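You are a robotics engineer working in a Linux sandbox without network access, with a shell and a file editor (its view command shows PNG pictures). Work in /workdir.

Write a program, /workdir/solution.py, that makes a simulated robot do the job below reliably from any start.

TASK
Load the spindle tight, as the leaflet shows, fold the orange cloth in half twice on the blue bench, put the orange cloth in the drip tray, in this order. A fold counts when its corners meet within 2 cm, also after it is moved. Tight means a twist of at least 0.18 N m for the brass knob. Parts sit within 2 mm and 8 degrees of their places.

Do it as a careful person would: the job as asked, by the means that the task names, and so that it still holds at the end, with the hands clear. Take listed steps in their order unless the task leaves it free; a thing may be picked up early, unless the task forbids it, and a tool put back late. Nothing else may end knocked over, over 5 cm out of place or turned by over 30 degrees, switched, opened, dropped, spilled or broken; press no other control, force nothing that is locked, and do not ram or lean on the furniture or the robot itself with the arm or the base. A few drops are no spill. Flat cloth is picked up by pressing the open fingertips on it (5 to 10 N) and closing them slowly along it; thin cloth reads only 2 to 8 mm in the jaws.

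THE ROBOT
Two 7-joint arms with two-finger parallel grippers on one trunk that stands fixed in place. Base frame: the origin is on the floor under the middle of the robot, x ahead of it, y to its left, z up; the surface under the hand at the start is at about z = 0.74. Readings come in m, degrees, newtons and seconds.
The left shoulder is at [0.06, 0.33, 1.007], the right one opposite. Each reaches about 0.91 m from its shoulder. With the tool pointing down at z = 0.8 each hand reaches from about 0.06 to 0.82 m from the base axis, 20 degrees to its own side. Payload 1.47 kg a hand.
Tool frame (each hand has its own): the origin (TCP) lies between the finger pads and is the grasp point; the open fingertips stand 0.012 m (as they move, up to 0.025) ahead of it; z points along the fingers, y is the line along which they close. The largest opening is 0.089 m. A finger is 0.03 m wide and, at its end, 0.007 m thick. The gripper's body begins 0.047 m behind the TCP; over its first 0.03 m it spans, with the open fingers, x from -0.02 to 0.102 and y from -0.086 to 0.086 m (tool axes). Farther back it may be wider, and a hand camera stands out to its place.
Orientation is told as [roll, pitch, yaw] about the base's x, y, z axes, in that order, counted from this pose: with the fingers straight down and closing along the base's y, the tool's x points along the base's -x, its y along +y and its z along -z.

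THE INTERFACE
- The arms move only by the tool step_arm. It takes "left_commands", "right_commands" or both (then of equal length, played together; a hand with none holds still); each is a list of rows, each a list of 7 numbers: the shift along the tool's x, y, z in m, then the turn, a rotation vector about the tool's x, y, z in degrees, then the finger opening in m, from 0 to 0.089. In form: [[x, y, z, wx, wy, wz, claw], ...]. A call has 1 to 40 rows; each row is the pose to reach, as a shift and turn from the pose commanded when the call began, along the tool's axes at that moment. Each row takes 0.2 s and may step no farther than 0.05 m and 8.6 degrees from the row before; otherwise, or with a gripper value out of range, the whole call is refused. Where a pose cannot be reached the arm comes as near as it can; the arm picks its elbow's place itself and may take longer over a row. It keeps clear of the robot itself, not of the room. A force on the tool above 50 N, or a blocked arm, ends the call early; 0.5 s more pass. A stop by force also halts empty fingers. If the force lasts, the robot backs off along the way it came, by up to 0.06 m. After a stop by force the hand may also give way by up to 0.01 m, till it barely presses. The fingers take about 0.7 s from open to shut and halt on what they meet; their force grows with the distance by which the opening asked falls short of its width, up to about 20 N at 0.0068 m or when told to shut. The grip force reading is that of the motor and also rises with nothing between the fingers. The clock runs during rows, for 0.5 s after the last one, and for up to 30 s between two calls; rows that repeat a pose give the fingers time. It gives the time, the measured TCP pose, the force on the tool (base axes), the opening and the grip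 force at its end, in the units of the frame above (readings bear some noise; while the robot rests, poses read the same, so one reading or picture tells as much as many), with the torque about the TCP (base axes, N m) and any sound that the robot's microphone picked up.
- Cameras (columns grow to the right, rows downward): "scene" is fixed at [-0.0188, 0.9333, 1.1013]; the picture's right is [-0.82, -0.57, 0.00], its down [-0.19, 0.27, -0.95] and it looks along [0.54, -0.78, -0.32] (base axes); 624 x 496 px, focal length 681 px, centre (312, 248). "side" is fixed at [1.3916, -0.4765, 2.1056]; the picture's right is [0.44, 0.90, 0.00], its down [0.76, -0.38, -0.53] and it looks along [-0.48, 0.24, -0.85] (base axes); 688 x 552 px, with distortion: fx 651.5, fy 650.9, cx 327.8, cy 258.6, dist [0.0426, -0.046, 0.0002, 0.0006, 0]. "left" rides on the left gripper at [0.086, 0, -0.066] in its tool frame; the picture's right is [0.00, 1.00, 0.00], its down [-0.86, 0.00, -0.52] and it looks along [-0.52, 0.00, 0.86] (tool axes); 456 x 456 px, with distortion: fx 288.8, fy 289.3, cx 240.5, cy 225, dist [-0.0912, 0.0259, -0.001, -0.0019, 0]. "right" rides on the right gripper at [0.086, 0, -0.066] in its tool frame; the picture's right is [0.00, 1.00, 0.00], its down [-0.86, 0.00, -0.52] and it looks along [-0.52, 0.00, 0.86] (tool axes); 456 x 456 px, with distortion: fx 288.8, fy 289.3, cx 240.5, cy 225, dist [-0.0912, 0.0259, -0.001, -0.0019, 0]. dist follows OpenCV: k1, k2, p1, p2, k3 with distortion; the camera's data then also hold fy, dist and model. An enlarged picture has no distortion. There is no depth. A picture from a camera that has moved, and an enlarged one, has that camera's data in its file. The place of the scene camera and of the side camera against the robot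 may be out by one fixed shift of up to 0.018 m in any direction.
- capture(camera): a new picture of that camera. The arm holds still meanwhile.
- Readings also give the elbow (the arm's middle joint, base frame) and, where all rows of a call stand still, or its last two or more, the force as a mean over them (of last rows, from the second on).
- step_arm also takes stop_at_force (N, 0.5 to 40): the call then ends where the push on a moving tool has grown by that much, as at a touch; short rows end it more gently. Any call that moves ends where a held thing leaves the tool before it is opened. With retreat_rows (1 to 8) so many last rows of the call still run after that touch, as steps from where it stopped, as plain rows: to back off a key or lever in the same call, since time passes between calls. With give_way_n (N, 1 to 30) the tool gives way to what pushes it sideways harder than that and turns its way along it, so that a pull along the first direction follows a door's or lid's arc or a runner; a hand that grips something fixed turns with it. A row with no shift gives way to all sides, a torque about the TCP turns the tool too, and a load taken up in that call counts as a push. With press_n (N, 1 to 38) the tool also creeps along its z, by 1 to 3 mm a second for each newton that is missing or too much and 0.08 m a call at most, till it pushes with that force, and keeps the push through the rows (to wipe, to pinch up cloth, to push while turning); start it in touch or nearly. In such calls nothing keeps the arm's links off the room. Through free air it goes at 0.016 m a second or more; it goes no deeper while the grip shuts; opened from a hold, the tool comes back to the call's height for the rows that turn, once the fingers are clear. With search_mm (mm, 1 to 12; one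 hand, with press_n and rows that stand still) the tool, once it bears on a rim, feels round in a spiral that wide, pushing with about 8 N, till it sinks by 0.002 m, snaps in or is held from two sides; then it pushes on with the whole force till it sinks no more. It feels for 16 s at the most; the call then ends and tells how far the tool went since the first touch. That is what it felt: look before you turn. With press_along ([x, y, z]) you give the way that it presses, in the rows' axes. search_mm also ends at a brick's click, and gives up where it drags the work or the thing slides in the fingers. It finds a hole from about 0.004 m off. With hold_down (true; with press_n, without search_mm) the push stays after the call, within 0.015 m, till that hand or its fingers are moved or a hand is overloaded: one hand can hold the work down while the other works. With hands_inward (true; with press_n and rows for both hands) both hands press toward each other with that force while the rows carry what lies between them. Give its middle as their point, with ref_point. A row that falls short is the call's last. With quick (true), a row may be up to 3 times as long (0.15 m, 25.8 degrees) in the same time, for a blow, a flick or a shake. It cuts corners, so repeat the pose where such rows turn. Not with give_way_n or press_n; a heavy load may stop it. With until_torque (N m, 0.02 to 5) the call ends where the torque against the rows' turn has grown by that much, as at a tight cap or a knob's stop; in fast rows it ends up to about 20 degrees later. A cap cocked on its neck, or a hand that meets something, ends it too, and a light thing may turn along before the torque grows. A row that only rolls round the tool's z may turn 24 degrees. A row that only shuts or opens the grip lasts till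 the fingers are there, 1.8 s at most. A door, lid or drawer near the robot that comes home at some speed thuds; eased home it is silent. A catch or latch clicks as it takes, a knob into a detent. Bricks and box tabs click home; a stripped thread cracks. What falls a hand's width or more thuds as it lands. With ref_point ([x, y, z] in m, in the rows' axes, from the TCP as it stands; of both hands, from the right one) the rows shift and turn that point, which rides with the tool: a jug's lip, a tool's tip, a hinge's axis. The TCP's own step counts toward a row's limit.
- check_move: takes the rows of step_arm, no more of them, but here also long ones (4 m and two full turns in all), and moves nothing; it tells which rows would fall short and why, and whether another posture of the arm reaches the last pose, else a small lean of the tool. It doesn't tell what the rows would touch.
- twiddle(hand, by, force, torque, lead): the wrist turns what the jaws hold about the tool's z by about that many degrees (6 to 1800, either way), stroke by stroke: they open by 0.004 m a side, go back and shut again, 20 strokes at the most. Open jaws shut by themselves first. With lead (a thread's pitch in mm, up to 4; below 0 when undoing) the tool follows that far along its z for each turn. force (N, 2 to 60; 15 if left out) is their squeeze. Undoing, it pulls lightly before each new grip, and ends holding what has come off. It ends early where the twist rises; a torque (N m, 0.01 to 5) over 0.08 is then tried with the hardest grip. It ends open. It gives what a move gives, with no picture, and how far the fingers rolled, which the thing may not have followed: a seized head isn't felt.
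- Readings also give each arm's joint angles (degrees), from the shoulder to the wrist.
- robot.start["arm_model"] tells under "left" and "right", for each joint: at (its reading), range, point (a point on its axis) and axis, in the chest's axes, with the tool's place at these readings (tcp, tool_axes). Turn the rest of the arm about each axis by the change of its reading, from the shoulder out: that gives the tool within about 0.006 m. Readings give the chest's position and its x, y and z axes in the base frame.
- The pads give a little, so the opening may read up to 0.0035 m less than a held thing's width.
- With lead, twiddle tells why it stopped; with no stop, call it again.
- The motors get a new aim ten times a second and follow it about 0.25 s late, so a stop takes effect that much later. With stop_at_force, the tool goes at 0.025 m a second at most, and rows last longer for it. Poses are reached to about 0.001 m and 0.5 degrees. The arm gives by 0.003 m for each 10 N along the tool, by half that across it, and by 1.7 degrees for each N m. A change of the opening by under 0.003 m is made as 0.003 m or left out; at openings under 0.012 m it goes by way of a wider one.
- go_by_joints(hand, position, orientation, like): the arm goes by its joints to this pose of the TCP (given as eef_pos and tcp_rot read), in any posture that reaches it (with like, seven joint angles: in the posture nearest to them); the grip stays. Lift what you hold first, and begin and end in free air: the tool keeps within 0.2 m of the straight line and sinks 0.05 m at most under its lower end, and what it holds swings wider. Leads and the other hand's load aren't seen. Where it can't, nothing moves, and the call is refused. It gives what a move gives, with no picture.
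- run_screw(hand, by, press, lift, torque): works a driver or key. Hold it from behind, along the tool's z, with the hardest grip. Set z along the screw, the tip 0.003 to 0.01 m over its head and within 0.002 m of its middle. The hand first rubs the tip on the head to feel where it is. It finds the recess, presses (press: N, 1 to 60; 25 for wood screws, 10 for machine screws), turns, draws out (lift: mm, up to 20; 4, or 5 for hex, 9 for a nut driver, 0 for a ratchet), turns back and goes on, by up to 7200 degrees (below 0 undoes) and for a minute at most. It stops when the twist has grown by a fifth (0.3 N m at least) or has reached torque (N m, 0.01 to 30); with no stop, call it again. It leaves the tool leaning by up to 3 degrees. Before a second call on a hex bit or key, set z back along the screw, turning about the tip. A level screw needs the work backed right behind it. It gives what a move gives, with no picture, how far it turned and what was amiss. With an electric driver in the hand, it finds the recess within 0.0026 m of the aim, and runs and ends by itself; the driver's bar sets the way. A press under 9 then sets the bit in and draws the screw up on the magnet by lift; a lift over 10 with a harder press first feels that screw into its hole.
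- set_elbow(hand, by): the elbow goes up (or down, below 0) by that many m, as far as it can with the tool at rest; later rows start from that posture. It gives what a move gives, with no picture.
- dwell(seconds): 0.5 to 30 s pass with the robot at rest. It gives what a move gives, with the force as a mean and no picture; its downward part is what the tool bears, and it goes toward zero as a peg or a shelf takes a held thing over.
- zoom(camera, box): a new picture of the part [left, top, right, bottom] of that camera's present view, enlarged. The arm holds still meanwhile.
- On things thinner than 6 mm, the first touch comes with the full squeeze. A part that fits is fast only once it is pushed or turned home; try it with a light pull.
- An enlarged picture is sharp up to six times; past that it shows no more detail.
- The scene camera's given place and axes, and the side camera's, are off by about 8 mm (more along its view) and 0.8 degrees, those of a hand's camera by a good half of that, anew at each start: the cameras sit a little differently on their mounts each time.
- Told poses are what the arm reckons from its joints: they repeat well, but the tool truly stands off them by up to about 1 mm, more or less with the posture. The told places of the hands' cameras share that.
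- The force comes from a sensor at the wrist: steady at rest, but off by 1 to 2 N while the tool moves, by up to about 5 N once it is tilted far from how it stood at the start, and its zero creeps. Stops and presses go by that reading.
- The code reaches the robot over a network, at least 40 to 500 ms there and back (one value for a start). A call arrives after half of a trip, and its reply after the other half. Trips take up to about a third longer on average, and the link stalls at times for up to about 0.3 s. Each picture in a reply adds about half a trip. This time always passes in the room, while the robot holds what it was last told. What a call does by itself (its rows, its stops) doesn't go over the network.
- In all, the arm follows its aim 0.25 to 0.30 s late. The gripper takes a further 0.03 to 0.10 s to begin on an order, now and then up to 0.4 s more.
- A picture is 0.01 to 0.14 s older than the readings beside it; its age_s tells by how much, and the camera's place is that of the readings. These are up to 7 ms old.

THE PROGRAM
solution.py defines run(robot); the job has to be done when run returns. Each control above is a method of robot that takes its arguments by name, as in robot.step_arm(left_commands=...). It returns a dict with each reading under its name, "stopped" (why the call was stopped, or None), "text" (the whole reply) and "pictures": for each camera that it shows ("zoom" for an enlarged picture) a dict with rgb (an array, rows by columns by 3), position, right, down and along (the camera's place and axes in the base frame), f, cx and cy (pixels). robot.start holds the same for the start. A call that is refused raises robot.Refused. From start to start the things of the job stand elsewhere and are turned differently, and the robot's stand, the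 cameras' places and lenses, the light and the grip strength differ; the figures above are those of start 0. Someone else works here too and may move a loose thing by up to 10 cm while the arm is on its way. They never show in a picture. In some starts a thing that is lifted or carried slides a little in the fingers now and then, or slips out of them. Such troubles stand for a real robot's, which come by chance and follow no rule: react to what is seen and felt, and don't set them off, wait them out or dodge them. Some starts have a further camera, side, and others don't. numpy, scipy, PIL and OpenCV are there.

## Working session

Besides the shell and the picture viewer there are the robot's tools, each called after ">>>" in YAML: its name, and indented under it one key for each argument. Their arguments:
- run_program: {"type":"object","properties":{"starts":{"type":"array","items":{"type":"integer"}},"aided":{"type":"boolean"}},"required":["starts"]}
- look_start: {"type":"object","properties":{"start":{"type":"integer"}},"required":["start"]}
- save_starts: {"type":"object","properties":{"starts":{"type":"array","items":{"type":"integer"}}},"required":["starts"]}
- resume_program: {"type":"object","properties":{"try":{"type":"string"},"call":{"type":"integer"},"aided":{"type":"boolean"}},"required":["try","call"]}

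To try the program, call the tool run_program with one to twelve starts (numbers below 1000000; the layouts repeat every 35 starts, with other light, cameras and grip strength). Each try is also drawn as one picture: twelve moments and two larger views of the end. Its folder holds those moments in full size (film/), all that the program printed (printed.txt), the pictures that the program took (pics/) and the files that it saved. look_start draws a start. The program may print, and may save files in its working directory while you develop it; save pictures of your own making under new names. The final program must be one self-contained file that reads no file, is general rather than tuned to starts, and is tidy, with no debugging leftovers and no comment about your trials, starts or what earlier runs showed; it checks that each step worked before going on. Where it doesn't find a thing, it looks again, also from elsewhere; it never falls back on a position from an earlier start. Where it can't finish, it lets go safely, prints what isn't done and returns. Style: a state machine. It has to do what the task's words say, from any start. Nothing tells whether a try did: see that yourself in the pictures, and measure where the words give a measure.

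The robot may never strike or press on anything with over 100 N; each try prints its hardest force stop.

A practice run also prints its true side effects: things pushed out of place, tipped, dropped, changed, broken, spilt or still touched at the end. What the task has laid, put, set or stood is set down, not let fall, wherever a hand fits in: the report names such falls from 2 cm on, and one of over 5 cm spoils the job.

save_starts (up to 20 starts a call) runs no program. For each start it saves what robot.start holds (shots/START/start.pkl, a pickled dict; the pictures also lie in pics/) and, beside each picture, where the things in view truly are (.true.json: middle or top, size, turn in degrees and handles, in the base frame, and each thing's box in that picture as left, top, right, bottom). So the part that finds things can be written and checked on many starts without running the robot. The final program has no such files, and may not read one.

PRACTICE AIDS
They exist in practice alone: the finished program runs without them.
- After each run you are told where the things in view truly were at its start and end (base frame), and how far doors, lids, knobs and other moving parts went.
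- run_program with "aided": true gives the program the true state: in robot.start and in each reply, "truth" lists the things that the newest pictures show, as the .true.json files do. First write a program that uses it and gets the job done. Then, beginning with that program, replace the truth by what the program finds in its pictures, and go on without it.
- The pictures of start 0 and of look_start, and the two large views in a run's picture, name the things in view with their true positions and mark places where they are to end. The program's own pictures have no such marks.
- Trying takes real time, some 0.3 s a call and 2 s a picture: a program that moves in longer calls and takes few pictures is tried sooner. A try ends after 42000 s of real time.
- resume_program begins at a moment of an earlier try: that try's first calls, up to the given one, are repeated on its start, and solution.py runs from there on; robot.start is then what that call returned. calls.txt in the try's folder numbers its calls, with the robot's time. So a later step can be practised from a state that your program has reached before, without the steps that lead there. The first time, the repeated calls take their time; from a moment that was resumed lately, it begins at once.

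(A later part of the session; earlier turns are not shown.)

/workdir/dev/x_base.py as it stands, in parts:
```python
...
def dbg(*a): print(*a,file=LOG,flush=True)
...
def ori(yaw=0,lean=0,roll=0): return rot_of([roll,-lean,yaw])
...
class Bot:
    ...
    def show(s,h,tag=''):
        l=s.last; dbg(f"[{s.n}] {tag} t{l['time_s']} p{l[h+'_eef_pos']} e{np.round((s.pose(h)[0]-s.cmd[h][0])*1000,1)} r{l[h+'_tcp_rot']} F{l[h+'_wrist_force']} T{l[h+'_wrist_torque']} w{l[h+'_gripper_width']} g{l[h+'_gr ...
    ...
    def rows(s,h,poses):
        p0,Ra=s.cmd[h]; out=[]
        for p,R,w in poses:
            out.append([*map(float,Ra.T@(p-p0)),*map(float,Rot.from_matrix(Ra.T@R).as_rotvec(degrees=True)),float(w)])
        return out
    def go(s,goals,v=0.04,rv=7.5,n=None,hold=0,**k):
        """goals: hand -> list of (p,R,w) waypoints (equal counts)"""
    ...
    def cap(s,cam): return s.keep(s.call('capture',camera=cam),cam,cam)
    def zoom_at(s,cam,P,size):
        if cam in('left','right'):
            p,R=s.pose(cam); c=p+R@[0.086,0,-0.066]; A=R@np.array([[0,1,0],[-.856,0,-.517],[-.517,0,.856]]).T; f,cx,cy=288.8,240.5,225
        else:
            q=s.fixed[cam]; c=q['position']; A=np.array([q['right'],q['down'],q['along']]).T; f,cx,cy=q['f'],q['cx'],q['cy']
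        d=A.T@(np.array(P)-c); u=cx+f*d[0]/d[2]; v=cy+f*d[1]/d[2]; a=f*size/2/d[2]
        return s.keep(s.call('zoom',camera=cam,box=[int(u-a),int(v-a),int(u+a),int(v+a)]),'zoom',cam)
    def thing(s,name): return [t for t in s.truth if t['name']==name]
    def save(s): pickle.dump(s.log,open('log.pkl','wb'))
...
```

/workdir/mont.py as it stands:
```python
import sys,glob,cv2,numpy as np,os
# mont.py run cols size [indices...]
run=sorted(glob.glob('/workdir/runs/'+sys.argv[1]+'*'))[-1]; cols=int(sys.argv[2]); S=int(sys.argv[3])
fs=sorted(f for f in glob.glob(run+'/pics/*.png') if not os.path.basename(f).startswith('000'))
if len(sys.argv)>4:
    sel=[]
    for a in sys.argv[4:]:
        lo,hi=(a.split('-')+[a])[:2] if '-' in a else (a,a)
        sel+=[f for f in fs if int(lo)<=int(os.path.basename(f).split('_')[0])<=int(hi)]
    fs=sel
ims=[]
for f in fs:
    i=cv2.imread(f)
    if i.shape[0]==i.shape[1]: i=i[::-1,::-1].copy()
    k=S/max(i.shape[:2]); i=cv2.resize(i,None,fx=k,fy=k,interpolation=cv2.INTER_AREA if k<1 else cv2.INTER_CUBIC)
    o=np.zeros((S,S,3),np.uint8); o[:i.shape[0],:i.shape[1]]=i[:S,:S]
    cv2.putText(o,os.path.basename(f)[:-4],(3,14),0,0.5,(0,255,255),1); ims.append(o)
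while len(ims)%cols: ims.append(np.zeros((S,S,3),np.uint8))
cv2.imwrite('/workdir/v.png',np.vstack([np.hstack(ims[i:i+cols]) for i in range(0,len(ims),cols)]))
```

```bash
cd /workdir; sed 's/ e\[0. 0. 0.\]//; s/stopped in row/row/' $(./last)/dbg.txt | cut -c1-190
```

```text
[1] turn 50 t149.1 p[0.5591, 0.1295, 0.8833] r[0.1, -0.1, -50.5] F[-1.4, 0.6, 2.8] T[0.08, 0.1, 0.03] w0.0257 g20.0  []
[5] turn 270 t159.1 p[0.5601, 0.1302, 0.8806] r[-0.1, 0.0, -50.2] F[0.5, 1.7, 4.2] T[0.04, 0.13, 0.02] w0.0264 g20.2  []
[9] turn 270 t168.8 p[0.5591, 0.1287, 0.8798] r[-0.1, -0.2, -50.2] F[0.6, -1.9, 3.3] T[0.01, 0.05, 0.02] w0.0257 g19.7  []
[13] turn 270 t177.7 p[0.5611, 0.1303, 0.881] r[0.1, -0.3, -50.3] F[2.1, 0.6, 3.6] T[0.05, 0.12, 0.01] w0.0264 g19.7  []
[17] turn 270 t188.1 p[0.5584, 0.1285, 0.8806] r[-0.3, -0.2, -50.2] F[-1.1, -2.3, 3.3] T[-0.07, 0.01, 0.01] w0.0257 g19.7  []
[21] turn 270 t197.9 p[0.5609, 0.1306, 0.879] r[0.3, -0.2, -50.1] F[2.2, 1.8, 4.0] T[0.06, 0.01, 0.03] w0.0264 g20.1  []
[25] turn 270 t208.1 p[0.5582, 0.1298, 0.8768] r[-0.2, 0.1, -50.2] F[-2.3, 0.3, 4.1] T[0.03, -0.03, 0.02] w0.0257 g20.1  []
[29] turn 270 t216.9 p[0.5602, 0.1307, 0.8751] r[-0.1, -0.2, -50.1] F[1.1, 1.9, 3.1] T[0.03, 0.11, 0.02] w0.0264 g19.8  []
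[33] turn 270 t223.5 p[0.5599, 0.1316, 0.8775] r[-0.1, 0.1, 167.9] F[0.4, 0.9, 0.4] T[0.03, 0.01, -0.02] w0.0257 g19.3  ['row 3 (left hand): the torque grew by the amount asked; the commande
     [('dippi', [0.561, 0.131, 0.795], 112.0, 0), ('small', [0.561, 0.131, 0.834], -83.0, 0), ('brass', [0.561, 0.131, 0.853], 90.0, 0)]
[36] turn 48.0 t225.9 p[0.5595, 0.1305, 0.8774] r[-0.1, 0.2, 119.7] F[0.3, 0.1, 0.2] T[0.0, 0.04, 0.01] w0.036 g0.0  []
[38] turn 0.01 t229.2 p[0.5607, 0.131, 0.8777] r[-0.2, 0.0, 120.0] F[1.1, 3.9, 7.6] T[0.04, 0.06, -0.01] w0.0259 g19.6  []
[39] turn 6 t230.4 p[0.5606, 0.1292, 0.8775] r[-0.3, 0.0, 113.9] F[2.7, -0.3, 6.3] T[0.01, -0.03, 0.06] w0.0259 g19.7  []
[40] turn 6 t231.7 p[0.5603, 0.129, 0.8772] r[-0.1, 0.1, 108.0] F[1.5, -0.5, 6.3] T[0.03, -0.12, 0.09] w0.0259 g20.1  []
[41] turn 6 t232.9 p[0.5601, 0.1287, 0.877] r[-0.2, 0.2, 102.0] F[0.5, 0.6, 8.3] T[0.01, 0.11, 0.09] w0.0257 g20.0  []
[42] turn 6 t234.1 p[0.5598, 0.1286, 0.8769] r[-0.3, 0.1, 96.0] F[0.0, -0.4, 8.1] T[-0.07, 0.05, 0.12] w0.0257 g20.0  []
[43] turn 6 t235.4 p[0.5594, 0.1285, 0.8768] r[-0.1, 0.0, 90.2] F[0.2, -0.6, 6.5] T[-0.06, -0.04, 0.09] w0.0257 g19.5  []
     [('dippi', [0.559, 0.128, 0.795], 96.0, 0), ('small', [0.559, 0.128, 0.834], -102.0, 0), ('brass', [0.559, 0.128, 0.853], 65.0, 0)]
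[45] turn 0.01 t237.5 p[0.5595, 0.1284, 0.8768] r[-0.1, -0.1, 90.0] F[-1.7, 1.6, 14.0] T[0.04, 0.12, 0.04] w0.0257 g20.4  []
[46] turn 6 t238.7 p[0.56, 0.1282, 0.8765] r[-0.3, 0.0, 84.2] F[-1.9, 1.4, 13.5] T[-0.04, 0.05, 0.14] w0.0259 g19.7  []
[47] turn 6 t239.9 p[0.5605, 0.1277, 0.8762] r[-0.4, 0.0, 78.2] F[0.6, 0.8, 13.3] T[-0.01, 0.08, 0.16] w0.0259 g19.9  []
[48] turn 6 t241.2 p[0.5602, 0.1279, 0.876] r[-0.4, 0.0, 72.1] F[-0.4, -0.7, 13.0] T[-0.04, 0.1, 0.16] w0.0259 g19.9  []
[49] turn 6 t242.4 p[0.5606, 0.128, 0.8758] r[-0.3, 0.0, 66.5] F[0.4, -0.2, 12.5] T[-0.01, 0.02, 0.16] w0.0259 g20.0  []
[50] turn 6 t243.6 p[0.5602, 0.128, 0.8751] r[-0.3, 0.1, 60.2] F[-0.4, -0.7, 12.9] T[-0.02, -0.01, 0.23] w0.0264 g19.5  []
     [('dippi', [0.56, 0.127, 0.795], 79.0, 0), ('small', [0.56, 0.128, 0.834], -123.0, 0), ('brass', [0.56, 0.127, 0.853], 42.0, 0)]
[53] turn 0.01 t246.0 p[0.5588, 0.1303, 0.8689] r[0.0, -0.1, 60.0] F[0.2, 0.1, 0.5] T[-0.01, 0.03, 0.01] w0.0365 g0.0  []
[55] turn 0.01 t249.4 p[0.5611, 0.1296, 0.8688] r[-0.4, -0.2, 60.1] F[1.3, 0.9, 13.9] T[-0.01, 0.07, 0.04] w0.0259 g19.6  []
[56] turn -2 t250.4 p[0.5611, 0.1296, 0.8686] r[-0.2, 0.1, 61.7] F[1.3, 1.0, 13.4] T[-0.06, -0.03, -0.05] w0.0259 g19.9  []
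[57] turn -2 t251.4 p[0.5611, 0.1294, 0.8683] r[-0.4, 0.0, 63.8] F[1.9, 0.4, 13.8] T[-0.01, 0.05, -0.08] w0.0259 g20.0  []
[58] turn -2 t252.5 p[0.561, 0.1293, 0.868] r[-0.2, 0.0, 65.5] F[1.8, 0.6, 13.7] T[-0.01, 0.0, -0.05] w0.0257 g20.1  []
[59] turn -2 t253.5 p[0.5607, 0.1293, 0.8678] r[-0.4, 0.1, 67.5] F[2.2, 0.5, 13.3] T[-0.01, 0.01, -0.07] w0.0257 g20.1  []
[60] turn -2 t254.5 p[0.5606, 0.1293, 0.8675] r[-0.4, -0.1, 69.4] F[0.1, 0.2, 13.4] T[0.05, 0.05, -0.1] w0.0257 g19.9  []
[61] turn -2 t255.5 p[0.5604, 0.1294, 0.8671] r[-0.1, -0.1, 71.6] F[0.3, 0.7, 13.3] T[0.0, 0.0, -0.13] w0.0257 g19.5  []
[62] turn -2 t256.6 p[0.5603, 0.1293, 0.8669] r[-0.3, 0.1, 73.5] F[0.2, 0.2, 13.5] T[0.04, 0.1, -0.11] w0.0257 g19.3  []
[63] turn -2 t257.7 p[0.5603, 0.1293, 0.8668] r[-0.1, 0.0, 75.4] F[-0.2, 1.2, 14.1] T[-0.01, 0.02, -0.09] w0.0257 g19.5  []
     [('dippi', [0.56, 0.127, 0.795], 80.0, 0), ('small', [0.56, 0.128, 0.834], -119.0, 0), ('brass', [0.56, 0.127, 0.853], 47.0, 0)]
```

```bash
cd /workdir; cat > dev/e6.py <<'E'
def run(robot):
    b=Bot(robot); b.fixed=robot.start['pictures']; L,Rr='left','right'
    def cl(tag='',cam='scene',P=(0.45,-0.13,0.78),size=0.45):
        b.zoom_at(cam,P,size); c=b.thing('orange cloth')[0]; dbg('   ',tag,{k:v for k,v in c.items() if k not in('name','box','corners')}); return np.array(c['own_corners'])
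    C=np.array(b.thing('orange cloth')[0]['own_corners'])  # nl, nr, fr, fl
    ex=(C[2]-C[1]+C[3]-C[0]); ex/=np.linalg.norm(ex); ey=np.array([-ex[1],ex[0],0]); yaw=np.degrees(np.arctan2(ex[1],ex[0]))
    W=0.035
    P={L:C[0]+ex*0.017-ey*0.018,Rr:C[1]+ex*0.017+ey*0.018}
    Q={L:C[3]-ex*0.017-ey*0.018,Rr:C[2]-ex*0.017+ey*0.018}
    O={L:ori(yaw+90),Rr:ori(yaw-90)}
    at=lambda p,z:np.array([p[0],p[1],z])
    b.go({h:[(at(P[h],0.92),O[h],W),(at(P[h],0.775),O[h],W)] for h in P})
    b.go({h:[(None,None,W)] for h in P},hold=8,press_n=7); b.show(L); b.show(Rr)
    cl('pressed',P=at(P[L],0.75),size=0.12)
    b.go({h:[(None,None,0.0)] for h in P},n=12,hold=2,press_n=7); b.show(L); b.show(Rr)
    cl('closed',P=at(P[L],0.75),size=0.12)
    b.go({h:[(at(P[h],0.80),O[h],0)] for h in P},v=0.01); b.show(L); b.show(Rr)
    cl('lifted',P=at(P[L],0.77),size=0.12); b.cap(L)
    def arc(h,t): return at(P[h]+(Q[h]-P[h])*(1-np.cos(t))/2,0.775+0.115*np.sin(t))
    b.go({h:[(arc(h,t),O[h],0) for t in np.radians(range(20,91,10))] for h in P},v=0.03); cl('half')
    b.go({h:[(arc(h,t),O[h],0) for t in np.radians(range(100,181,10))] for h in P},v=0.03); cl('end'); b.show(L); b.show(Rr)
    cl('end',P=at(Q[L],0.76),size=0.12)
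    b.go({h:[(None,None,0.03)] for h in P},n=4); cl('open',P=at(Q[L],0.76),size=0.12)
    b.go({h:[(at(Q[h],0.95),O[h],0.03)] for h in P}); cl('done'); cl('done','side')
    b.save()
E
./mk e6
```

```text
(no output)
```

>>> run_program:
  starts: [1]
  aided: true

```text
start 1: the program ran to its end; ended at 30 s after 18 calls; force stops 0; side effects: none; picture: runs/010_start1/film.png
truly, at the start (base frame, m): dipping spindle middle [0.522, 0.353, 0.795], turned 2.0 degrees; white spacer middle [0.336, 0.17, 0.747], turned -94.0 degrees; large stator middle [0.546, 0.117, 0.75], turned 91.0 degrees; white spacer middle [0.568, 0.232, 0.747], turned -135.0 degrees; medium stator middle [0.338, 0.302, 0.748], turned 107.0 degrees; white spacer middle [0.568, 0.186, 0.747], turned 140.0 degrees; small stator middle [0.482, 0.198, 0.747], turned -11.0 degrees; brass knob middle [0.38, 0.07, 0.751], turned -130.0 degrees; orange cloth middle [0.428, -0.146, 0.741], its own corners [[0.296, 0.014, 0.741], [0.265, -0.273, 0.741], [0.561, -0.305, 0.741], [0.588, -0.023, 0.741]], 100% lying open; blue bench top [0.55, -0.1, 0.74], turned -90.0 degrees; drip tray top [0.444, -0.431, 0.744], turned -88.0 degrees; drip tray middle [0.444, -0.431, 0.75], turned -88.0 degrees
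truly, at the end (base frame, m): dipping spindle middle [0.522, 0.353, 0.795], turned 2.0 degrees; white spacer middle [0.336, 0.17, 0.747], turned -94.0 degrees; large stator middle [0.546, 0.117, 0.75], turned 91.0 degrees; white spacer middle [0.568, 0.232, 0.747], turned -135.0 degrees; medium stator middle [0.338, 0.302, 0.748], turned 107.0 degrees; white spacer middle [0.568, 0.186, 0.747], turned 140.0 degrees; small stator middle [0.482, 0.198, 0.747], turned -11.0 degrees; brass knob middle [0.38, 0.07, 0.751], turned -130.0 degrees; orange cloth middle [0.51, -0.156, 0.743], its own corners [[0.56, -0.017, 0.745], [0.521, -0.301, 0.745], [0.542, -0.306, 0.741], [0.568, -0.019, 0.741]], 46% lying open; blue bench top [0.55, -0.1, 0.74], turned -90.0 degrees; drip tray top [0.444, -0.431, 0.744], turned -88.0 degrees; drip tray middle [0.444, -0.431, 0.75], turned -88.0 degrees; leaflet middle [0.757, 0.189, 0.873], turned -96.0 degrees
```

```bash
cd /workdir; sed 's/ e\[0. 0. 0.\]//; s/stopped in row/row/' $(./last)/dbg.txt | cut -c1-250; python3 mont.py 010 4 450
```

```text
[2]  t6.7 p[0.3116, -0.0067, 0.7653] r[-0.4, 0.0, 83.3] F[0.1, 0.6, 7.0] T[0.03, -0.11, 0.01] w0.0352 g0.7  []
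[2]  t6.7 p[0.2857, -0.2563, 0.766] r[0.2, 0.1, -96.8] F[-0.5, -0.6, 5.9] T[0.0, -0.09, -0.03] w0.0348 g0.5  []
    pressed {'centre': [0.428, -0.146, 0.741], 'top_z': 0.752, 'own_corners': [[0.297, 0.013, 0.741], [0.266, -0.273, 0.741], [0.561, -0.305, 0.741], [0.588, -0.023, 0.741]], 'lies_open': 1.0}
[4]  t11.1 p[0.3119, -0.0072, 0.7661] r[-0.5, 0.1, 83.2] F[0.1, -0.2, 7.6] T[0.03, -0.08, 0.01] w0.0023 g27.9  []
[4]  t11.1 p[0.286, -0.2562, 0.7663] r[0.1, -0.1, -96.9] F[0.3, 0.4, 3.7] T[-0.04, -0.05, 0.0] w0.0023 g28.4  []
    closed {'centre': [0.417, -0.145, 0.741], 'top_z': 0.757, 'own_corners': [[0.314, 0.011, 0.741], [0.283, -0.274, 0.742], [0.547, -0.307, 0.741], [0.574, -0.018, 0.741]], 'lies_open': 0.95}
[6]  t13.1 p[0.3094, -0.0046, 0.7967] e[-1.4  1.3 -3.3] r[0.3, -0.3, 83.2] F[-0.1, 0.1, -0.2] T[-0.03, -0.04, 0.0] w0.0023 g27.4  []
[6]  t13.1 p[0.282, -0.2581, 0.7971] e[-2.  -1.  -2.9] r[0.0, 0.0, -96.4] F[-0.2, 0.1, -0.4] T[-0.01, -0.04, -0.01] w0.0023 g28.2  []
    lifted {'centre': [0.411, -0.145, 0.747], 'top_z': 0.788, 'own_corners': [[0.311, 0.014, 0.772], [0.28, -0.276, 0.773], [0.541, -0.306, 0.741], [0.569, -0.02, 0.741]], 'lies_open': 0.93}
    half {'centre': [0.455, -0.15, 0.777], 'top_z': 0.878, 'own_corners': [[0.441, -0.003, 0.86], [0.411, -0.29, 0.863], [0.541, -0.306, 0.741], [0.568, -0.02, 0.741]], 'lies_open': 0.52}
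    end {'centre': [0.511, -0.157, 0.743], 'top_z': 0.762, 'own_corners': [[0.569, -0.019, 0.744], [0.542, -0.303, 0.748], [0.542, -0.306, 0.741], [0.569, -0.02, 0.741]], 'lies_open': 0.46}
[12]  t19.0 p[0.5681, -0.0377, 0.7689] e[-0.9  1.2 -6.1] r[0.6, 0.1, 83.3] F[0.0, 0.0, 0.2] T[-0.01, -0.01, 0.0] w0.0023 g27.8  []
[12]  t19.0 p[0.5444, -0.285, 0.7715] e[-1.8  0.1 -3.5] r[0.0, 0.0, -96.5] F[0.2, -0.4, 0.0] T[0.06, 0.04, -0.01] w0.0023 g27.8  []
    end {'centre': [0.511, -0.157, 0.743], 'top_z': 0.763, 'own_corners': [[0.569, -0.019, 0.744], [0.542, -0.303, 0.748], [0.542, -0.306, 0.741], [0.568, -0.02, 0.741]], 'lies_open': 0.46}
    open {'centre': [0.51, -0.156, 0.743], 'top_z': 0.762, 'own_corners': [[0.56, -0.017, 0.745], [0.528, -0.302, 0.748], [0.542, -0.306, 0.741], [0.568, -0.019, 0.741]], 'lies_open': 0.46}
    done {'centre': [0.51, -0.156, 0.743], 'top_z': 0.759, 'own_corners': [[0.56, -0.017, 0.745], [0.521, -0.301, 0.745], [0.542, -0.306, 0.741], [0.568, -0.019, 0.741]], 'lies_open': 0.46}
    done {'centre': [0.51, -0.156, 0.743], 'top_z': 0.759, 'own_corners': [[0.56, -0.017, 0.745], [0.521, -0.301, 0.745], [0.542, -0.306, 0.741], [0.568, -0.019, 0.741]], 'lies_open': 0.46}
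```

View /workdir/v.png

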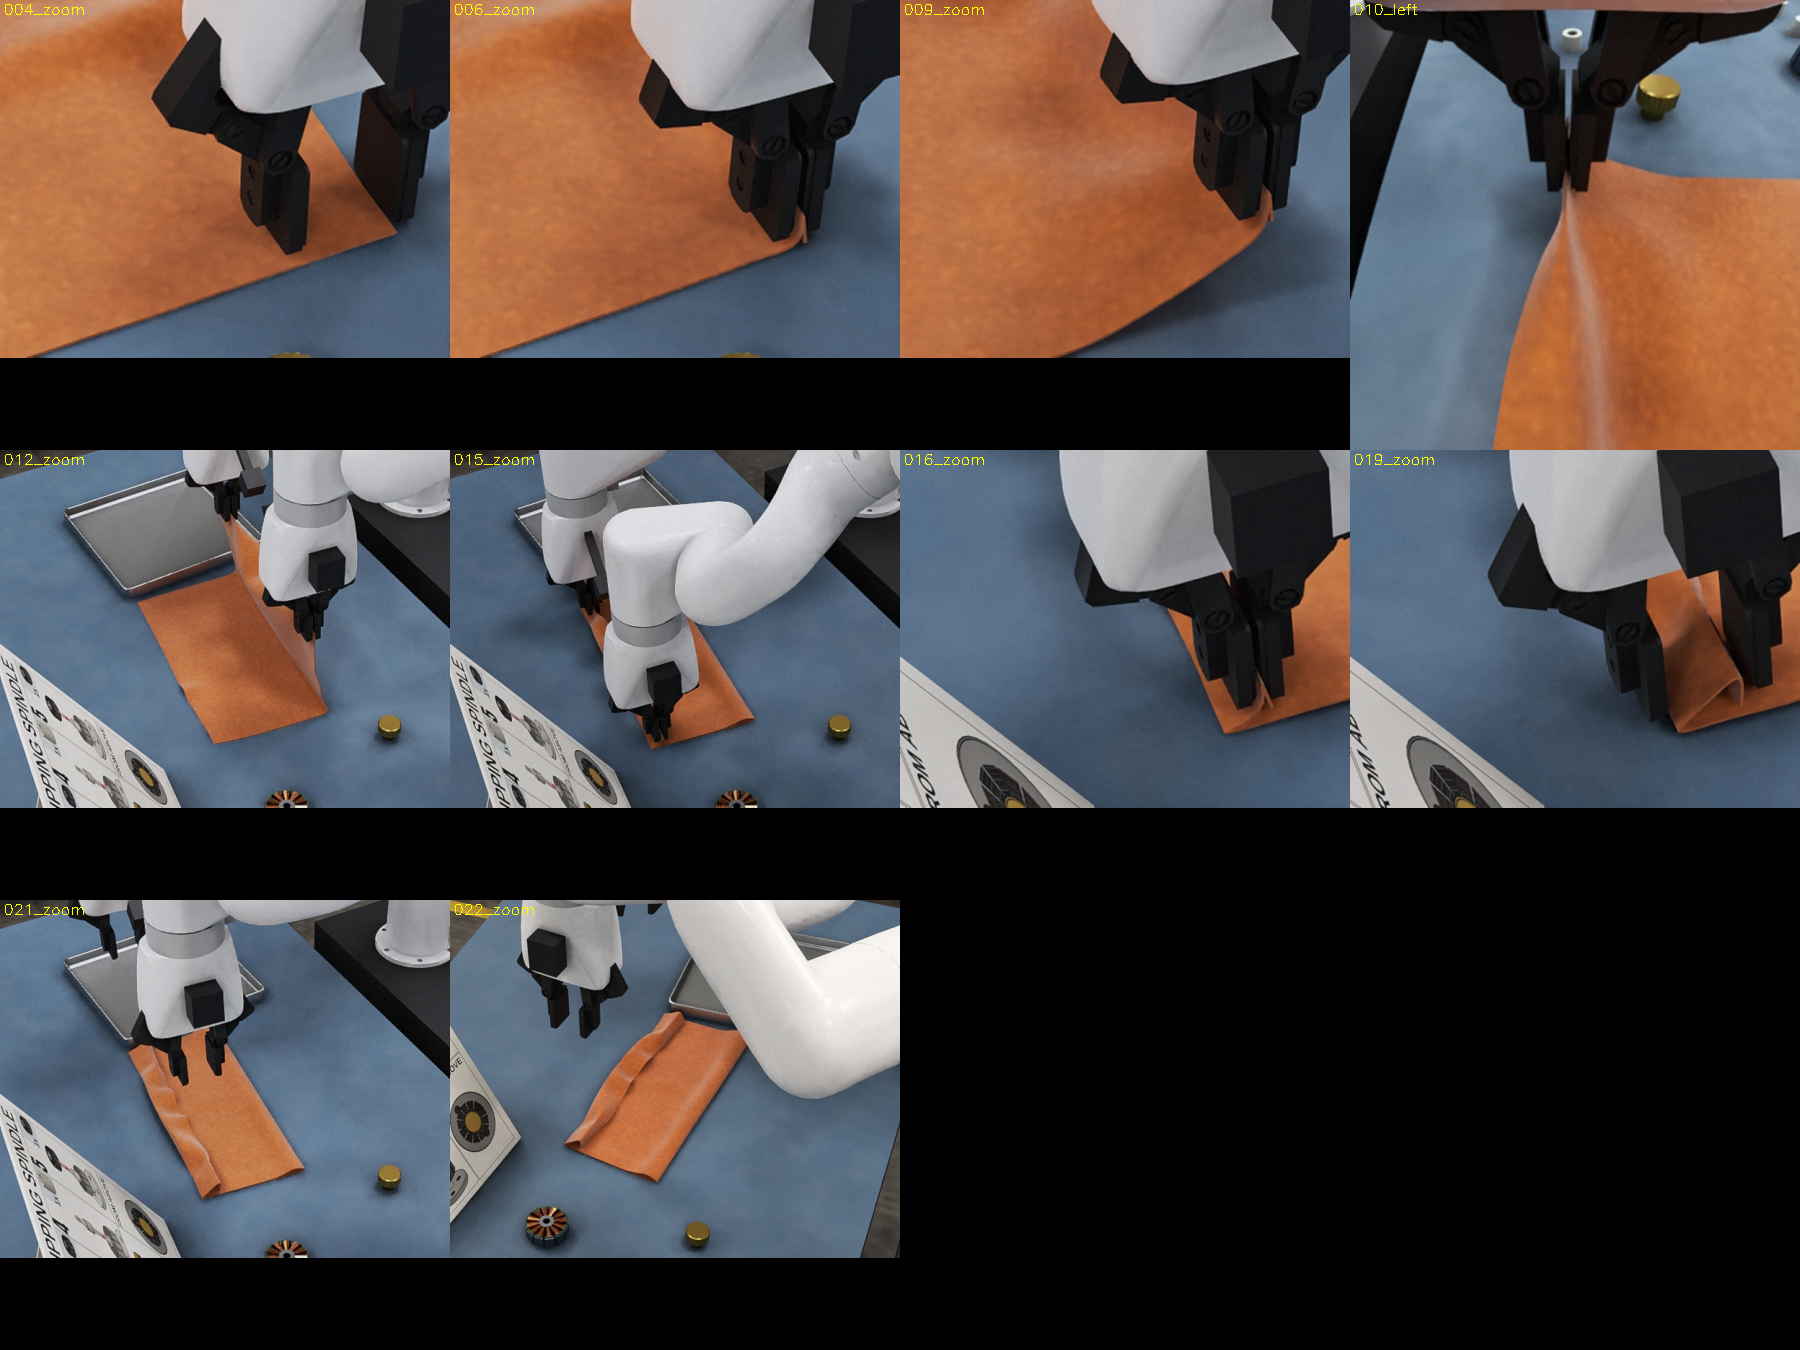

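```bash
cd /workdir; cat > dev/e7.py <<'E'
VAR={(0.428,-0.146):dict(phi=45,d=0.024,out=0.0),(0.42,-0.07):dict(phi=45,d=0.016,out=0.004),(0.426,-0.094):dict(phi=90,d=0.024,out=0.0,ov=0.008),(0.443,-0.077):dict(phi=0,d=0.014,out=0.004,ov=0.012)}
def run(robot):
    b=Bot(robot); b.fixed=robot.start['pictures']; L,Rr='left','right'
    c=b.thing('orange cloth')[0]; V=VAR[min(VAR,key=lambda k:np.hypot(k[0]-c['centre'][0],k[1]-c['centre'][1]))]; dbg(V)
    def cl(tag='',cam='scene',P=(0.45,-0.13,0.78),size=0.45):
        b.zoom_at(cam,P,size); c=b.thing('orange cloth')[0]; dbg('   ',tag,c['own_corners'],c['top_z'],c['lies_open']); return np.array(c['own_corners'])
    C=np.array(c['own_corners']); C=C[np.argsort(np.mod(np.arctan2(*(C-C.mean(0))[:,1::-1].T)-np.pi/2,2*np.pi))]; dbg(C.tolist())  # nl, nr, fr, fl
    ex=(C[2]-C[1]+C[3]-C[0]); ex[2]=0; ex/=np.linalg.norm(ex); ey=np.array([-ex[1],ex[0],0])
    at=lambda p,z:np.array([p[0],p[1],z])
    W=V['d']+V['out']; P={};P1={};Q={};O={}
    for h,c0,c1,sg in((L,C[0],C[3],-1),(Rr,C[1],C[2],1)):
        u=ex*np.cos(np.radians(V['phi']))+sg*ey*np.sin(np.radians(V['phi']))
        lat=np.zeros(3) if V['phi']==45 else (sg*ey if V['phi']==0 else ex)*(V['ov']-0.015)
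        P[h]=c0+u*(V['d']-W/2)+lat; P1[h]=c0+u*(V['d']-0.001)+lat
        a=np.degrees(np.arctan2(u[1],u[0]))-90; a=(a+90)%180-90
        if h==L and a<-50: a+=180
        if h==Rr and a>40: a-=180
        O[h]=ori(a); Q[h]=c1+(P1[h]-c0)@ey*ey
    b.go({h:[(at(P[h],0.92),O[h],W),(at(P[h],0.772),O[h],W)] for h in P})
    b.go({h:[(None,None,W)] for h in P},hold=6,press_n=7)
    b.go({h:[(at(P1[h],b.cmd[h][0][2]),None,0.0)] for h in P},n=10,hold=2,press_n=7); b.show(L); b.show(Rr)
    cl('closed',P=at(P[L],0.75),size=0.1)
    def arc(h,t): return at(P1[h]+(Q[h]-P1[h])*(1-np.cos(t))/2,0.778+0.11*np.sin(t))
    b.go({h:[(arc(h,t),O[h],0) for t in np.radians(range(10,91,10))] for h in P},v=0.03); cl('half',P=arc(L,np.pi/2)-[0,0,0.03],size=0.15)
    b.go({h:[(arc(h,t)-ex*0.02*min(1,(t-np.pi/2)),O[h],0) for t in np.radians(range(100,181,10))]+[(at(Q[h],0.776),O[h],0)] for h in P},v=0.03); b.show(L); b.show(Rr)
    cl('end',P=at(Q[L],0.76),size=0.12)
    b.go({h:[(None,None,0.02)] for h in P},n=3)
    b.go({h:[(at(Q[h],0.95),O[h],0.03)] for h in P}); cl('done',P=at(Q[L],0.75),size=0.12); cl('done','side',P=at((C[2]+C[3])/2-ex*0.07,0.75),size=0.35)
E
./mk e7; cat > dbgs <<'E'
#!/bin/bash
# dbgs N [width]: debug logs of the last N runs
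for d in $(ls -d /workdir/runs/* | tail -$1); do echo "## $(basename $d)"; sed 's/ e\[0. 0. 0.\]//; s/stopped in row/row/' $d/dbg.txt | cut -c1-${2:-220}; done
E
chmod +x dbgs
cat > montn.py <<'E'
import sys,glob,cv2,numpy as np,os
# montn.py N size [pick]: one row per run for the last N runs
N=int(sys.argv[1]);S=int(sys.argv[2]); rows=[]
for run in sorted(glob.glob('/workdir/runs/*'))[-N:]:
    fs=sorted(f for f in glob.glob(run+'/pics/*.png') if not os.path.basename(f).startswith('000'))
    if len(sys.argv)>3: fs=[fs[int(i)] for i in sys.argv[3].split(',') if -len(fs)<=int(i)<len(fs)]
    ims=[]
    for f in fs:
        i=cv2.imread(f)
        if i.shape[0]==i.shape[1]: i=i[::-1,::-1].copy()
        H=int(S*0.8); k=min(S/i.shape[1],H/i.shape[0]); i=cv2.resize(i,None,fx=k,fy=k,interpolation=cv2.INTER_AREA)
        o=np.zeros((H,S,3),np.uint8); o[:i.shape[0],:i.shape[1]]=i[:H,:S]
        cv2.putText(o,os.path.basename(run)[:3]+' '+os.path.basename(f)[:-4],(3,14),0,0.5,(0,255,255),1); ims.append(o)
    rows.append(ims)
m=max(map(len,rows))
cv2.imwrite('/workdir/v.png',np.vstack([np.hstack(r+[np.zeros((int(S*0.8),S,3),np.uint8)]*(m-len(r))) for r in rows]))
E
```

```text
(no output)
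```

>>> run_program:
  starts: [1,6,28,33]
  aided: true

```text
start 1: the program ran to its end; ended at 30 s after 12 calls; force stops 0; side effects: none; picture: runs/011_start1/film.png
truly, at the start (base frame, m): dipping spindle middle [0.522, 0.353, 0.795], turned 2.0 degrees; white spacer middle [0.336, 0.17, 0.747], turned -94.0 degrees; large stator middle [0.546, 0.117, 0.75], turned 91.0 degrees; white spacer middle [0.568, 0.232, 0.747], turned -135.0 degrees; medium stator middle [0.338, 0.302, 0.748], turned 107.0 degrees; white spacer middle [0.568, 0.186, 0.747], turned 140.0 degrees; small stator middle [0.482, 0.198, 0.747], turned -11.0 degrees; brass knob middle [0.38, 0.07, 0.751], turned -130.0 degrees; orange cloth middle [0.428, -0.146, 0.741], its own corners [[0.296, 0.014, 0.741], [0.265, -0.273, 0.741], [0.561, -0.305, 0.741], [0.588, -0.023, 0.741]], 100% lying open; blue bench top [0.55, -0.1, 0.74], turned -90.0 degrees; drip tray top [0.444, -0.431, 0.744], turned -88.0 degrees; drip tray middle [0.444, -0.431, 0.75], turned -88.0 degrees
truly, at the end (base frame, m): dipping spindle middle [0.522, 0.353, 0.795], turned 2.0 degrees; white spacer middle [0.336, 0.17, 0.747], turned -94.0 degrees; large stator middle [0.546, 0.117, 0.75], turned 91.0 degrees; white spacer middle [0.568, 0.232, 0.747], turned -135.0 degrees; medium stator middle [0.338, 0.302, 0.748], turned 107.0 degrees; white spacer middle [0.568, 0.186, 0.747], turned 140.0 degrees; small stator middle [0.482, 0.198, 0.747], turned -11.0 degrees; brass knob middle [0.38, 0.07, 0.751], turned -130.0 degrees; orange cloth middle [0.495, -0.183, 0.744], its own corners [[0.331, -0.155, 0.741], [0.563, -0.306, 0.743], [0.608, -0.301, 0.741], [0.561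, -0.019, 0.741]], 62% lying open; blue bench top [0.55, -0.1, 0.74], turned -90.0 degrees; drip tray top [0.444, -0.432, 0.744], turned -88.0 degrees; drip tray middle [0.444, -0.432, 0.75], turned -88.0 degrees; leaflet middle [0.757, 0.189, 0.873], turned -96.0 degrees

start 6: the program ran to its end; ended at 37 s after 12 calls; force stops 0; side effects: none; picture: runs/011_start6/film.png
truly, at the start (base frame, m): dipping spindle middle [0.567, 0.241, 0.795], turned -108.0 degrees; white spacer middle [0.503, 0.314, 0.747], turned -100.0 degrees; large stator middle [0.381, 0.223, 0.75], turned 113.0 degrees; white spacer middle [0.552, 0.124, 0.747], turned 135.0 degrees; medium stator middle [0.253, 0.236, 0.748], turned 24.0 degrees; white spacer middle [0.386, 0.381, 0.747], turned 119.0 degrees; small stator middle [0.315, 0.12, 0.747], turned -103.0 degrees; brass knob middle [0.239, 0.103, 0.751], turned -131.0 degrees; orange cloth middle [0.42, -0.07, 0.741], its own corners [[0.285, 0.087, 0.741], [0.259, -0.2, 0.741], [0.555, -0.228, 0.741], [0.578, 0.056, 0.741]], 100% lying open; blue bench top [0.55, -0.05, 0.74], turned -90.0 degrees; drip tray top [0.507, -0.365, 0.744], turned -86.0 degrees; drip tray middle [0.507, -0.365, 0.75], turned -86.0 degrees; leaflet middle [0.754, 0.255, 0.873], turned -97.0 degrees
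truly, at the end (base frame, m): dipping spindle middle [0.567, 0.241, 0.795], turned -108.0 degrees; white spacer middle [0.503, 0.314, 0.747], turned -100.0 degrees; large stator middle [0.381, 0.223, 0.75], turned 113.0 degrees; white spacer middle [0.552, 0.124, 0.747], turned 135.0 degrees; medium stator middle [0.253, 0.236, 0.748], turned 24.0 degrees; white spacer middle [0.386, 0.381, 0.747], turned 119.0 degrees; small stator middle [0.315, 0.12, 0.747], turned -103.0 degrees; brass knob middle [0.239, 0.103, 0.751], turned -131.0 degrees; orange cloth middle [0.417, -0.067, 0.741], its own corners [[0.286, 0.089, 0.741], [0.266, -0.193, 0.749], [0.553, -0.225, 0.741], [0.573, 0.062, 0.741]], 100% lying open; blue bench top [0.55, -0.05, 0.74], turned -90.0 degrees; drip tray top [0.507, -0.365, 0.744], turned -86.0 degrees; drip tray middle [0.507, -0.365, 0.75], turned -86.0 degrees; leaflet middle [0.754, 0.255, 0.873], turned -97.0 degrees

start 28: the program ran to its end; ended at 17 s after 12 calls; force stops 0; side effects: none; picture: runs/011_start28/film.png
truly, at the start (base frame, m): dipping spindle middle [0.468, 0.16, 0.795], turned -137.0 degrees; white spacer middle [0.455, 0.373, 0.747], turned -92.0 degrees; large stator middle [0.364, 0.342, 0.75], turned -133.0 degrees; white spacer middle [0.391, 0.241, 0.747], turned 40.0 degrees; medium stator middle [0.563, 0.316, 0.748], turned -68.0 degrees; white spacer middle [0.253, 0.128, 0.747], turned 50.0 degrees; small stator middle [0.566, 0.452, 0.747], turned -155.0 degrees; brass knob middle [0.27, 0.24, 0.751], turned -23.0 degrees; orange cloth middle [0.426, -0.094, 0.741], its own corners [[0.264, 0.036, 0.741], [0.291, -0.251, 0.741], [0.588, -0.224, 0.741], [0.558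, 0.058, 0.741]], 100% lying open; blue bench top [0.55, -0.05, 0.74], turned -90.0 degrees; drip tray top [0.461, -0.418, 0.744], turned -124.0 degrees; leaflet middle [0.719, 0.277, 0.873], turned -87.0 degrees; drip tray middle [0.461, -0.418, 0.75], turned -124.0 degrees
truly, at the end (base frame, m): dipping spindle middle [0.468, 0.16, 0.795], turned -137.0 degrees; white spacer middle [0.455, 0.373, 0.747], turned -92.0 degrees; large stator middle [0.364, 0.342, 0.75], turned -133.0 degrees; white spacer middle [0.391, 0.241, 0.747], turned 40.0 degrees; medium stator middle [0.563, 0.316, 0.748], turned -68.0 degrees; white spacer middle [0.253, 0.128, 0.747], turned 50.0 degrees; small stator middle [0.566, 0.452, 0.747], turned -155.0 degrees; brass knob middle [0.27, 0.24, 0.751], turned -23.0 degrees; orange cloth middle [0.491, -0.07, 0.744], its own corners [[0.582, 0.063, 0.756], [0.341, -0.09, 0.744], [0.572, -0.235, 0.741], [0.571, 0.056, 0.741]], 57% lying open; blue bench top [0.55, -0.05, 0.74], turned -90.0 degrees; drip tray top [0.461, -0.418, 0.744], turned -124.0 degrees; leaflet middle [0.719, 0.277, 0.873], turned -87.0 degrees; drip tray middle [0.461, -0.418, 0.75], turned -124.0 degrees

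start 33: the program ran to its end; ended at 44 s after 12 calls; force stops 0; side effects: none; picture: runs/011_start33/film.png
truly, at the start (base frame, m): dipping spindle middle [0.535, 0.353, 0.795], turned 107.0 degrees; white spacer middle [0.399, 0.38, 0.747], turned 149.0 degrees; large stator middle [0.541, 0.251, 0.75], turned 124.0 degrees; white spacer middle [0.258, 0.32, 0.747], turned -22.0 degrees; medium stator middle [0.312, 0.308, 0.748], turned -92.0 degrees; white spacer middle [0.563, 0.179, 0.747], turned -107.0 degrees; small stator middle [0.31, 0.148, 0.747], turned 68.0 degrees; brass knob middle [0.372, 0.291, 0.751], turned 34.0 degrees; orange cloth middle [0.443, -0.077, 0.741], its own corners [[0.295, 0.069, 0.741], [0.293, -0.22, 0.741], [0.591, -0.222, 0.741], [0.59, 0.062, 0.741]], 98% lying open; blue bench top [0.55, -0.05, 0.74], turned -90.0 degrees; drip tray top [0.387, -0.427, 0.744], turned -94.0 degrees; leaflet middle [0.73, 0.255, 0.873], turned -93.0 degrees
truly, at the end (base frame, m): dipping spindle middle [0.535, 0.353, 0.795], turned 107.0 degrees; white spacer middle [0.399, 0.38, 0.747], turned 149.0 degrees; large stator middle [0.541, 0.251, 0.75], turned 124.0 degrees; white spacer middle [0.258, 0.32, 0.747], turned -22.0 degrees; medium stator middle [0.312, 0.308, 0.748], turned -92.0 degrees; white spacer middle [0.563, 0.179, 0.747], turned -107.0 degrees; small stator middle [0.31, 0.148, 0.747], turned 68.0 degrees; brass knob middle [0.372, 0.291, 0.751], turned 34.0 degrees; orange cloth middle [0.442, -0.076, 0.741], its own corners [[0.296, 0.07, 0.741], [0.292, -0.22, 0.742], [0.589, -0.224, 0.741], [0.587, 0.065, 0.741]], 100% lying open; blue bench top [0.55, -0.05, 0.74], turned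 -90.0 degrees; drip tray top [0.387, -0.427, 0.744], turned -94.0 degrees; leaflet middle [0.73, 0.255, 0.873], turned -93.0 degrees; drip tray middle [0.387, -0.427, 0.75], turned -94.0 degrees
```

```bash
cd /workdir; ./dbgs 4 150 | grep -v '^\[[0-9]'; python3 montn.py 4 380
```

```text
## 011_start1
{'phi': 45, 'd': 0.024, 'out': 0.0}
[[0.296, 0.014, 0.741], [0.265, -0.273, 0.741], [0.561, -0.305, 0.741], [0.588, -0.023, 0.741]]
    closed [[0.308, -0.002, 0.741], [0.283, -0.26, 0.741], [0.559, -0.306, 0.741], [0.586, -0.021, 0.741]] 0.75 0.99
    half [[0.292, -0.08, 0.741], [0.424, -0.275, 0.86], [0.572, -0.309, 0.741], [0.568, -0.017, 0.741]] 0.868 0.74
    end [[0.33, -0.153, 0.741], [0.562, -0.29, 0.746], [0.599, -0.306, 0.741], [0.561, -0.02, 0.741]] 0.762 0.62
    done [[0.331, -0.155, 0.741], [0.563, -0.306, 0.743], [0.608, -0.301, 0.741], [0.561, -0.019, 0.741]] 0.761 0.62
    done [[0.331, -0.155, 0.741], [0.563, -0.306, 0.743], [0.608, -0.301, 0.741], [0.561, -0.019, 0.741]] 0.761 0.62
## 011_start28
{'phi': 90, 'd': 0.024, 'out': 0.0, 'ov': 0.008}
[[0.264, 0.036, 0.741], [0.291, -0.251, 0.741], [0.588, -0.224, 0.741], [0.558, 0.058, 0.741]]
    closed [[0.265, 0.013, 0.74], [0.29, -0.232, 0.74], [0.582, -0.228, 0.741], [0.552, 0.061, 0.741]] 0.752 0.98
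    half [[0.415, 0.025, 0.859], [0.302, -0.143, 0.743], [0.574, -0.231, 0.741], [0.554, 0.061, 0.741]] 0.87 0.68
    end [[0.564, 0.037, 0.746], [0.341, -0.089, 0.744], [0.572, -0.235, 0.741], [0.57, 0.058, 0.741]] 0.772 0.57
    done [[0.582, 0.063, 0.756], [0.341, -0.09, 0.744], [0.572, -0.235, 0.741], [0.571, 0.056, 0.741]] 0.773 0.57
    done [[0.582, 0.063, 0.756], [0.341, -0.09, 0.744], [0.572, -0.235, 0.741], [0.571, 0.056, 0.741]] 0.773 0.57
## 011_start33
{'phi': 0, 'd': 0.014, 'out': 0.004, 'ov': 0.012}
[[0.295, 0.069, 0.741], [0.293, -0.22, 0.741], [0.591, -0.222, 0.741], [0.59, 0.062, 0.741]]
    closed [[0.295, 0.067, 0.74], [0.292, -0.219, 0.74], [0.589, -0.224, 0.741], [0.587, 0.065, 0.741]] 0.752 1.0
    half [[0.296, 0.07, 0.741], [0.292, -0.22, 0.742], [0.589, -0.224, 0.741], [0.587, 0.065, 0.741]] 0.751 1.0
    end [[0.296, 0.07, 0.741], [0.292, -0.22, 0.742], [0.589, -0.224, 0.741], [0.587, 0.065, 0.741]] 0.751 1.0
    done [[0.296, 0.07, 0.741], [0.292, -0.22, 0.742], [0.589, -0.224, 0.741], [0.587, 0.065, 0.741]] 0.751 1.0
    done [[0.296, 0.07, 0.741], [0.292, -0.22, 0.742], [0.589, -0.224, 0.741], [0.587, 0.065, 0.741]] 0.751 1.0
## 011_start6
{'phi': 45, 'd': 0.016, 'out': 0.004}
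[[0.285, 0.087, 0.741], [0.259, -0.2, 0.741], [0.555, -0.228, 0.741], [0.578, 0.056, 0.741]]
    closed [[0.293, 0.079, 0.74], [0.27, -0.19, 0.741], [0.553, -0.225, 0.741], [0.573, 0.062, 0.741]] 0.746 1.0
    half [[0.286, 0.089, 0.741], [0.266, -0.193, 0.749], [0.553, -0.225, 0.741], [0.573, 0.062, 0.741]] 0.749 1.0
    end [[0.286, 0.089, 0.741], [0.266, -0.193, 0.749], [0.553, -0.225, 0.741], [0.573, 0.062, 0.741]] 0.749 1.0
    done [[0.286, 0.089, 0.741], [0.266, -0.193, 0.749], [0.553, -0.225, 0.741], [0.573, 0.062, 0.741]] 0.749 1.0
    done [[0.286, 0.089, 0.741], [0.266, -0.193, 0.749], [0.553, -0.225, 0.741], [0.573, 0.062, 0.741]] 0.749 1.0
```

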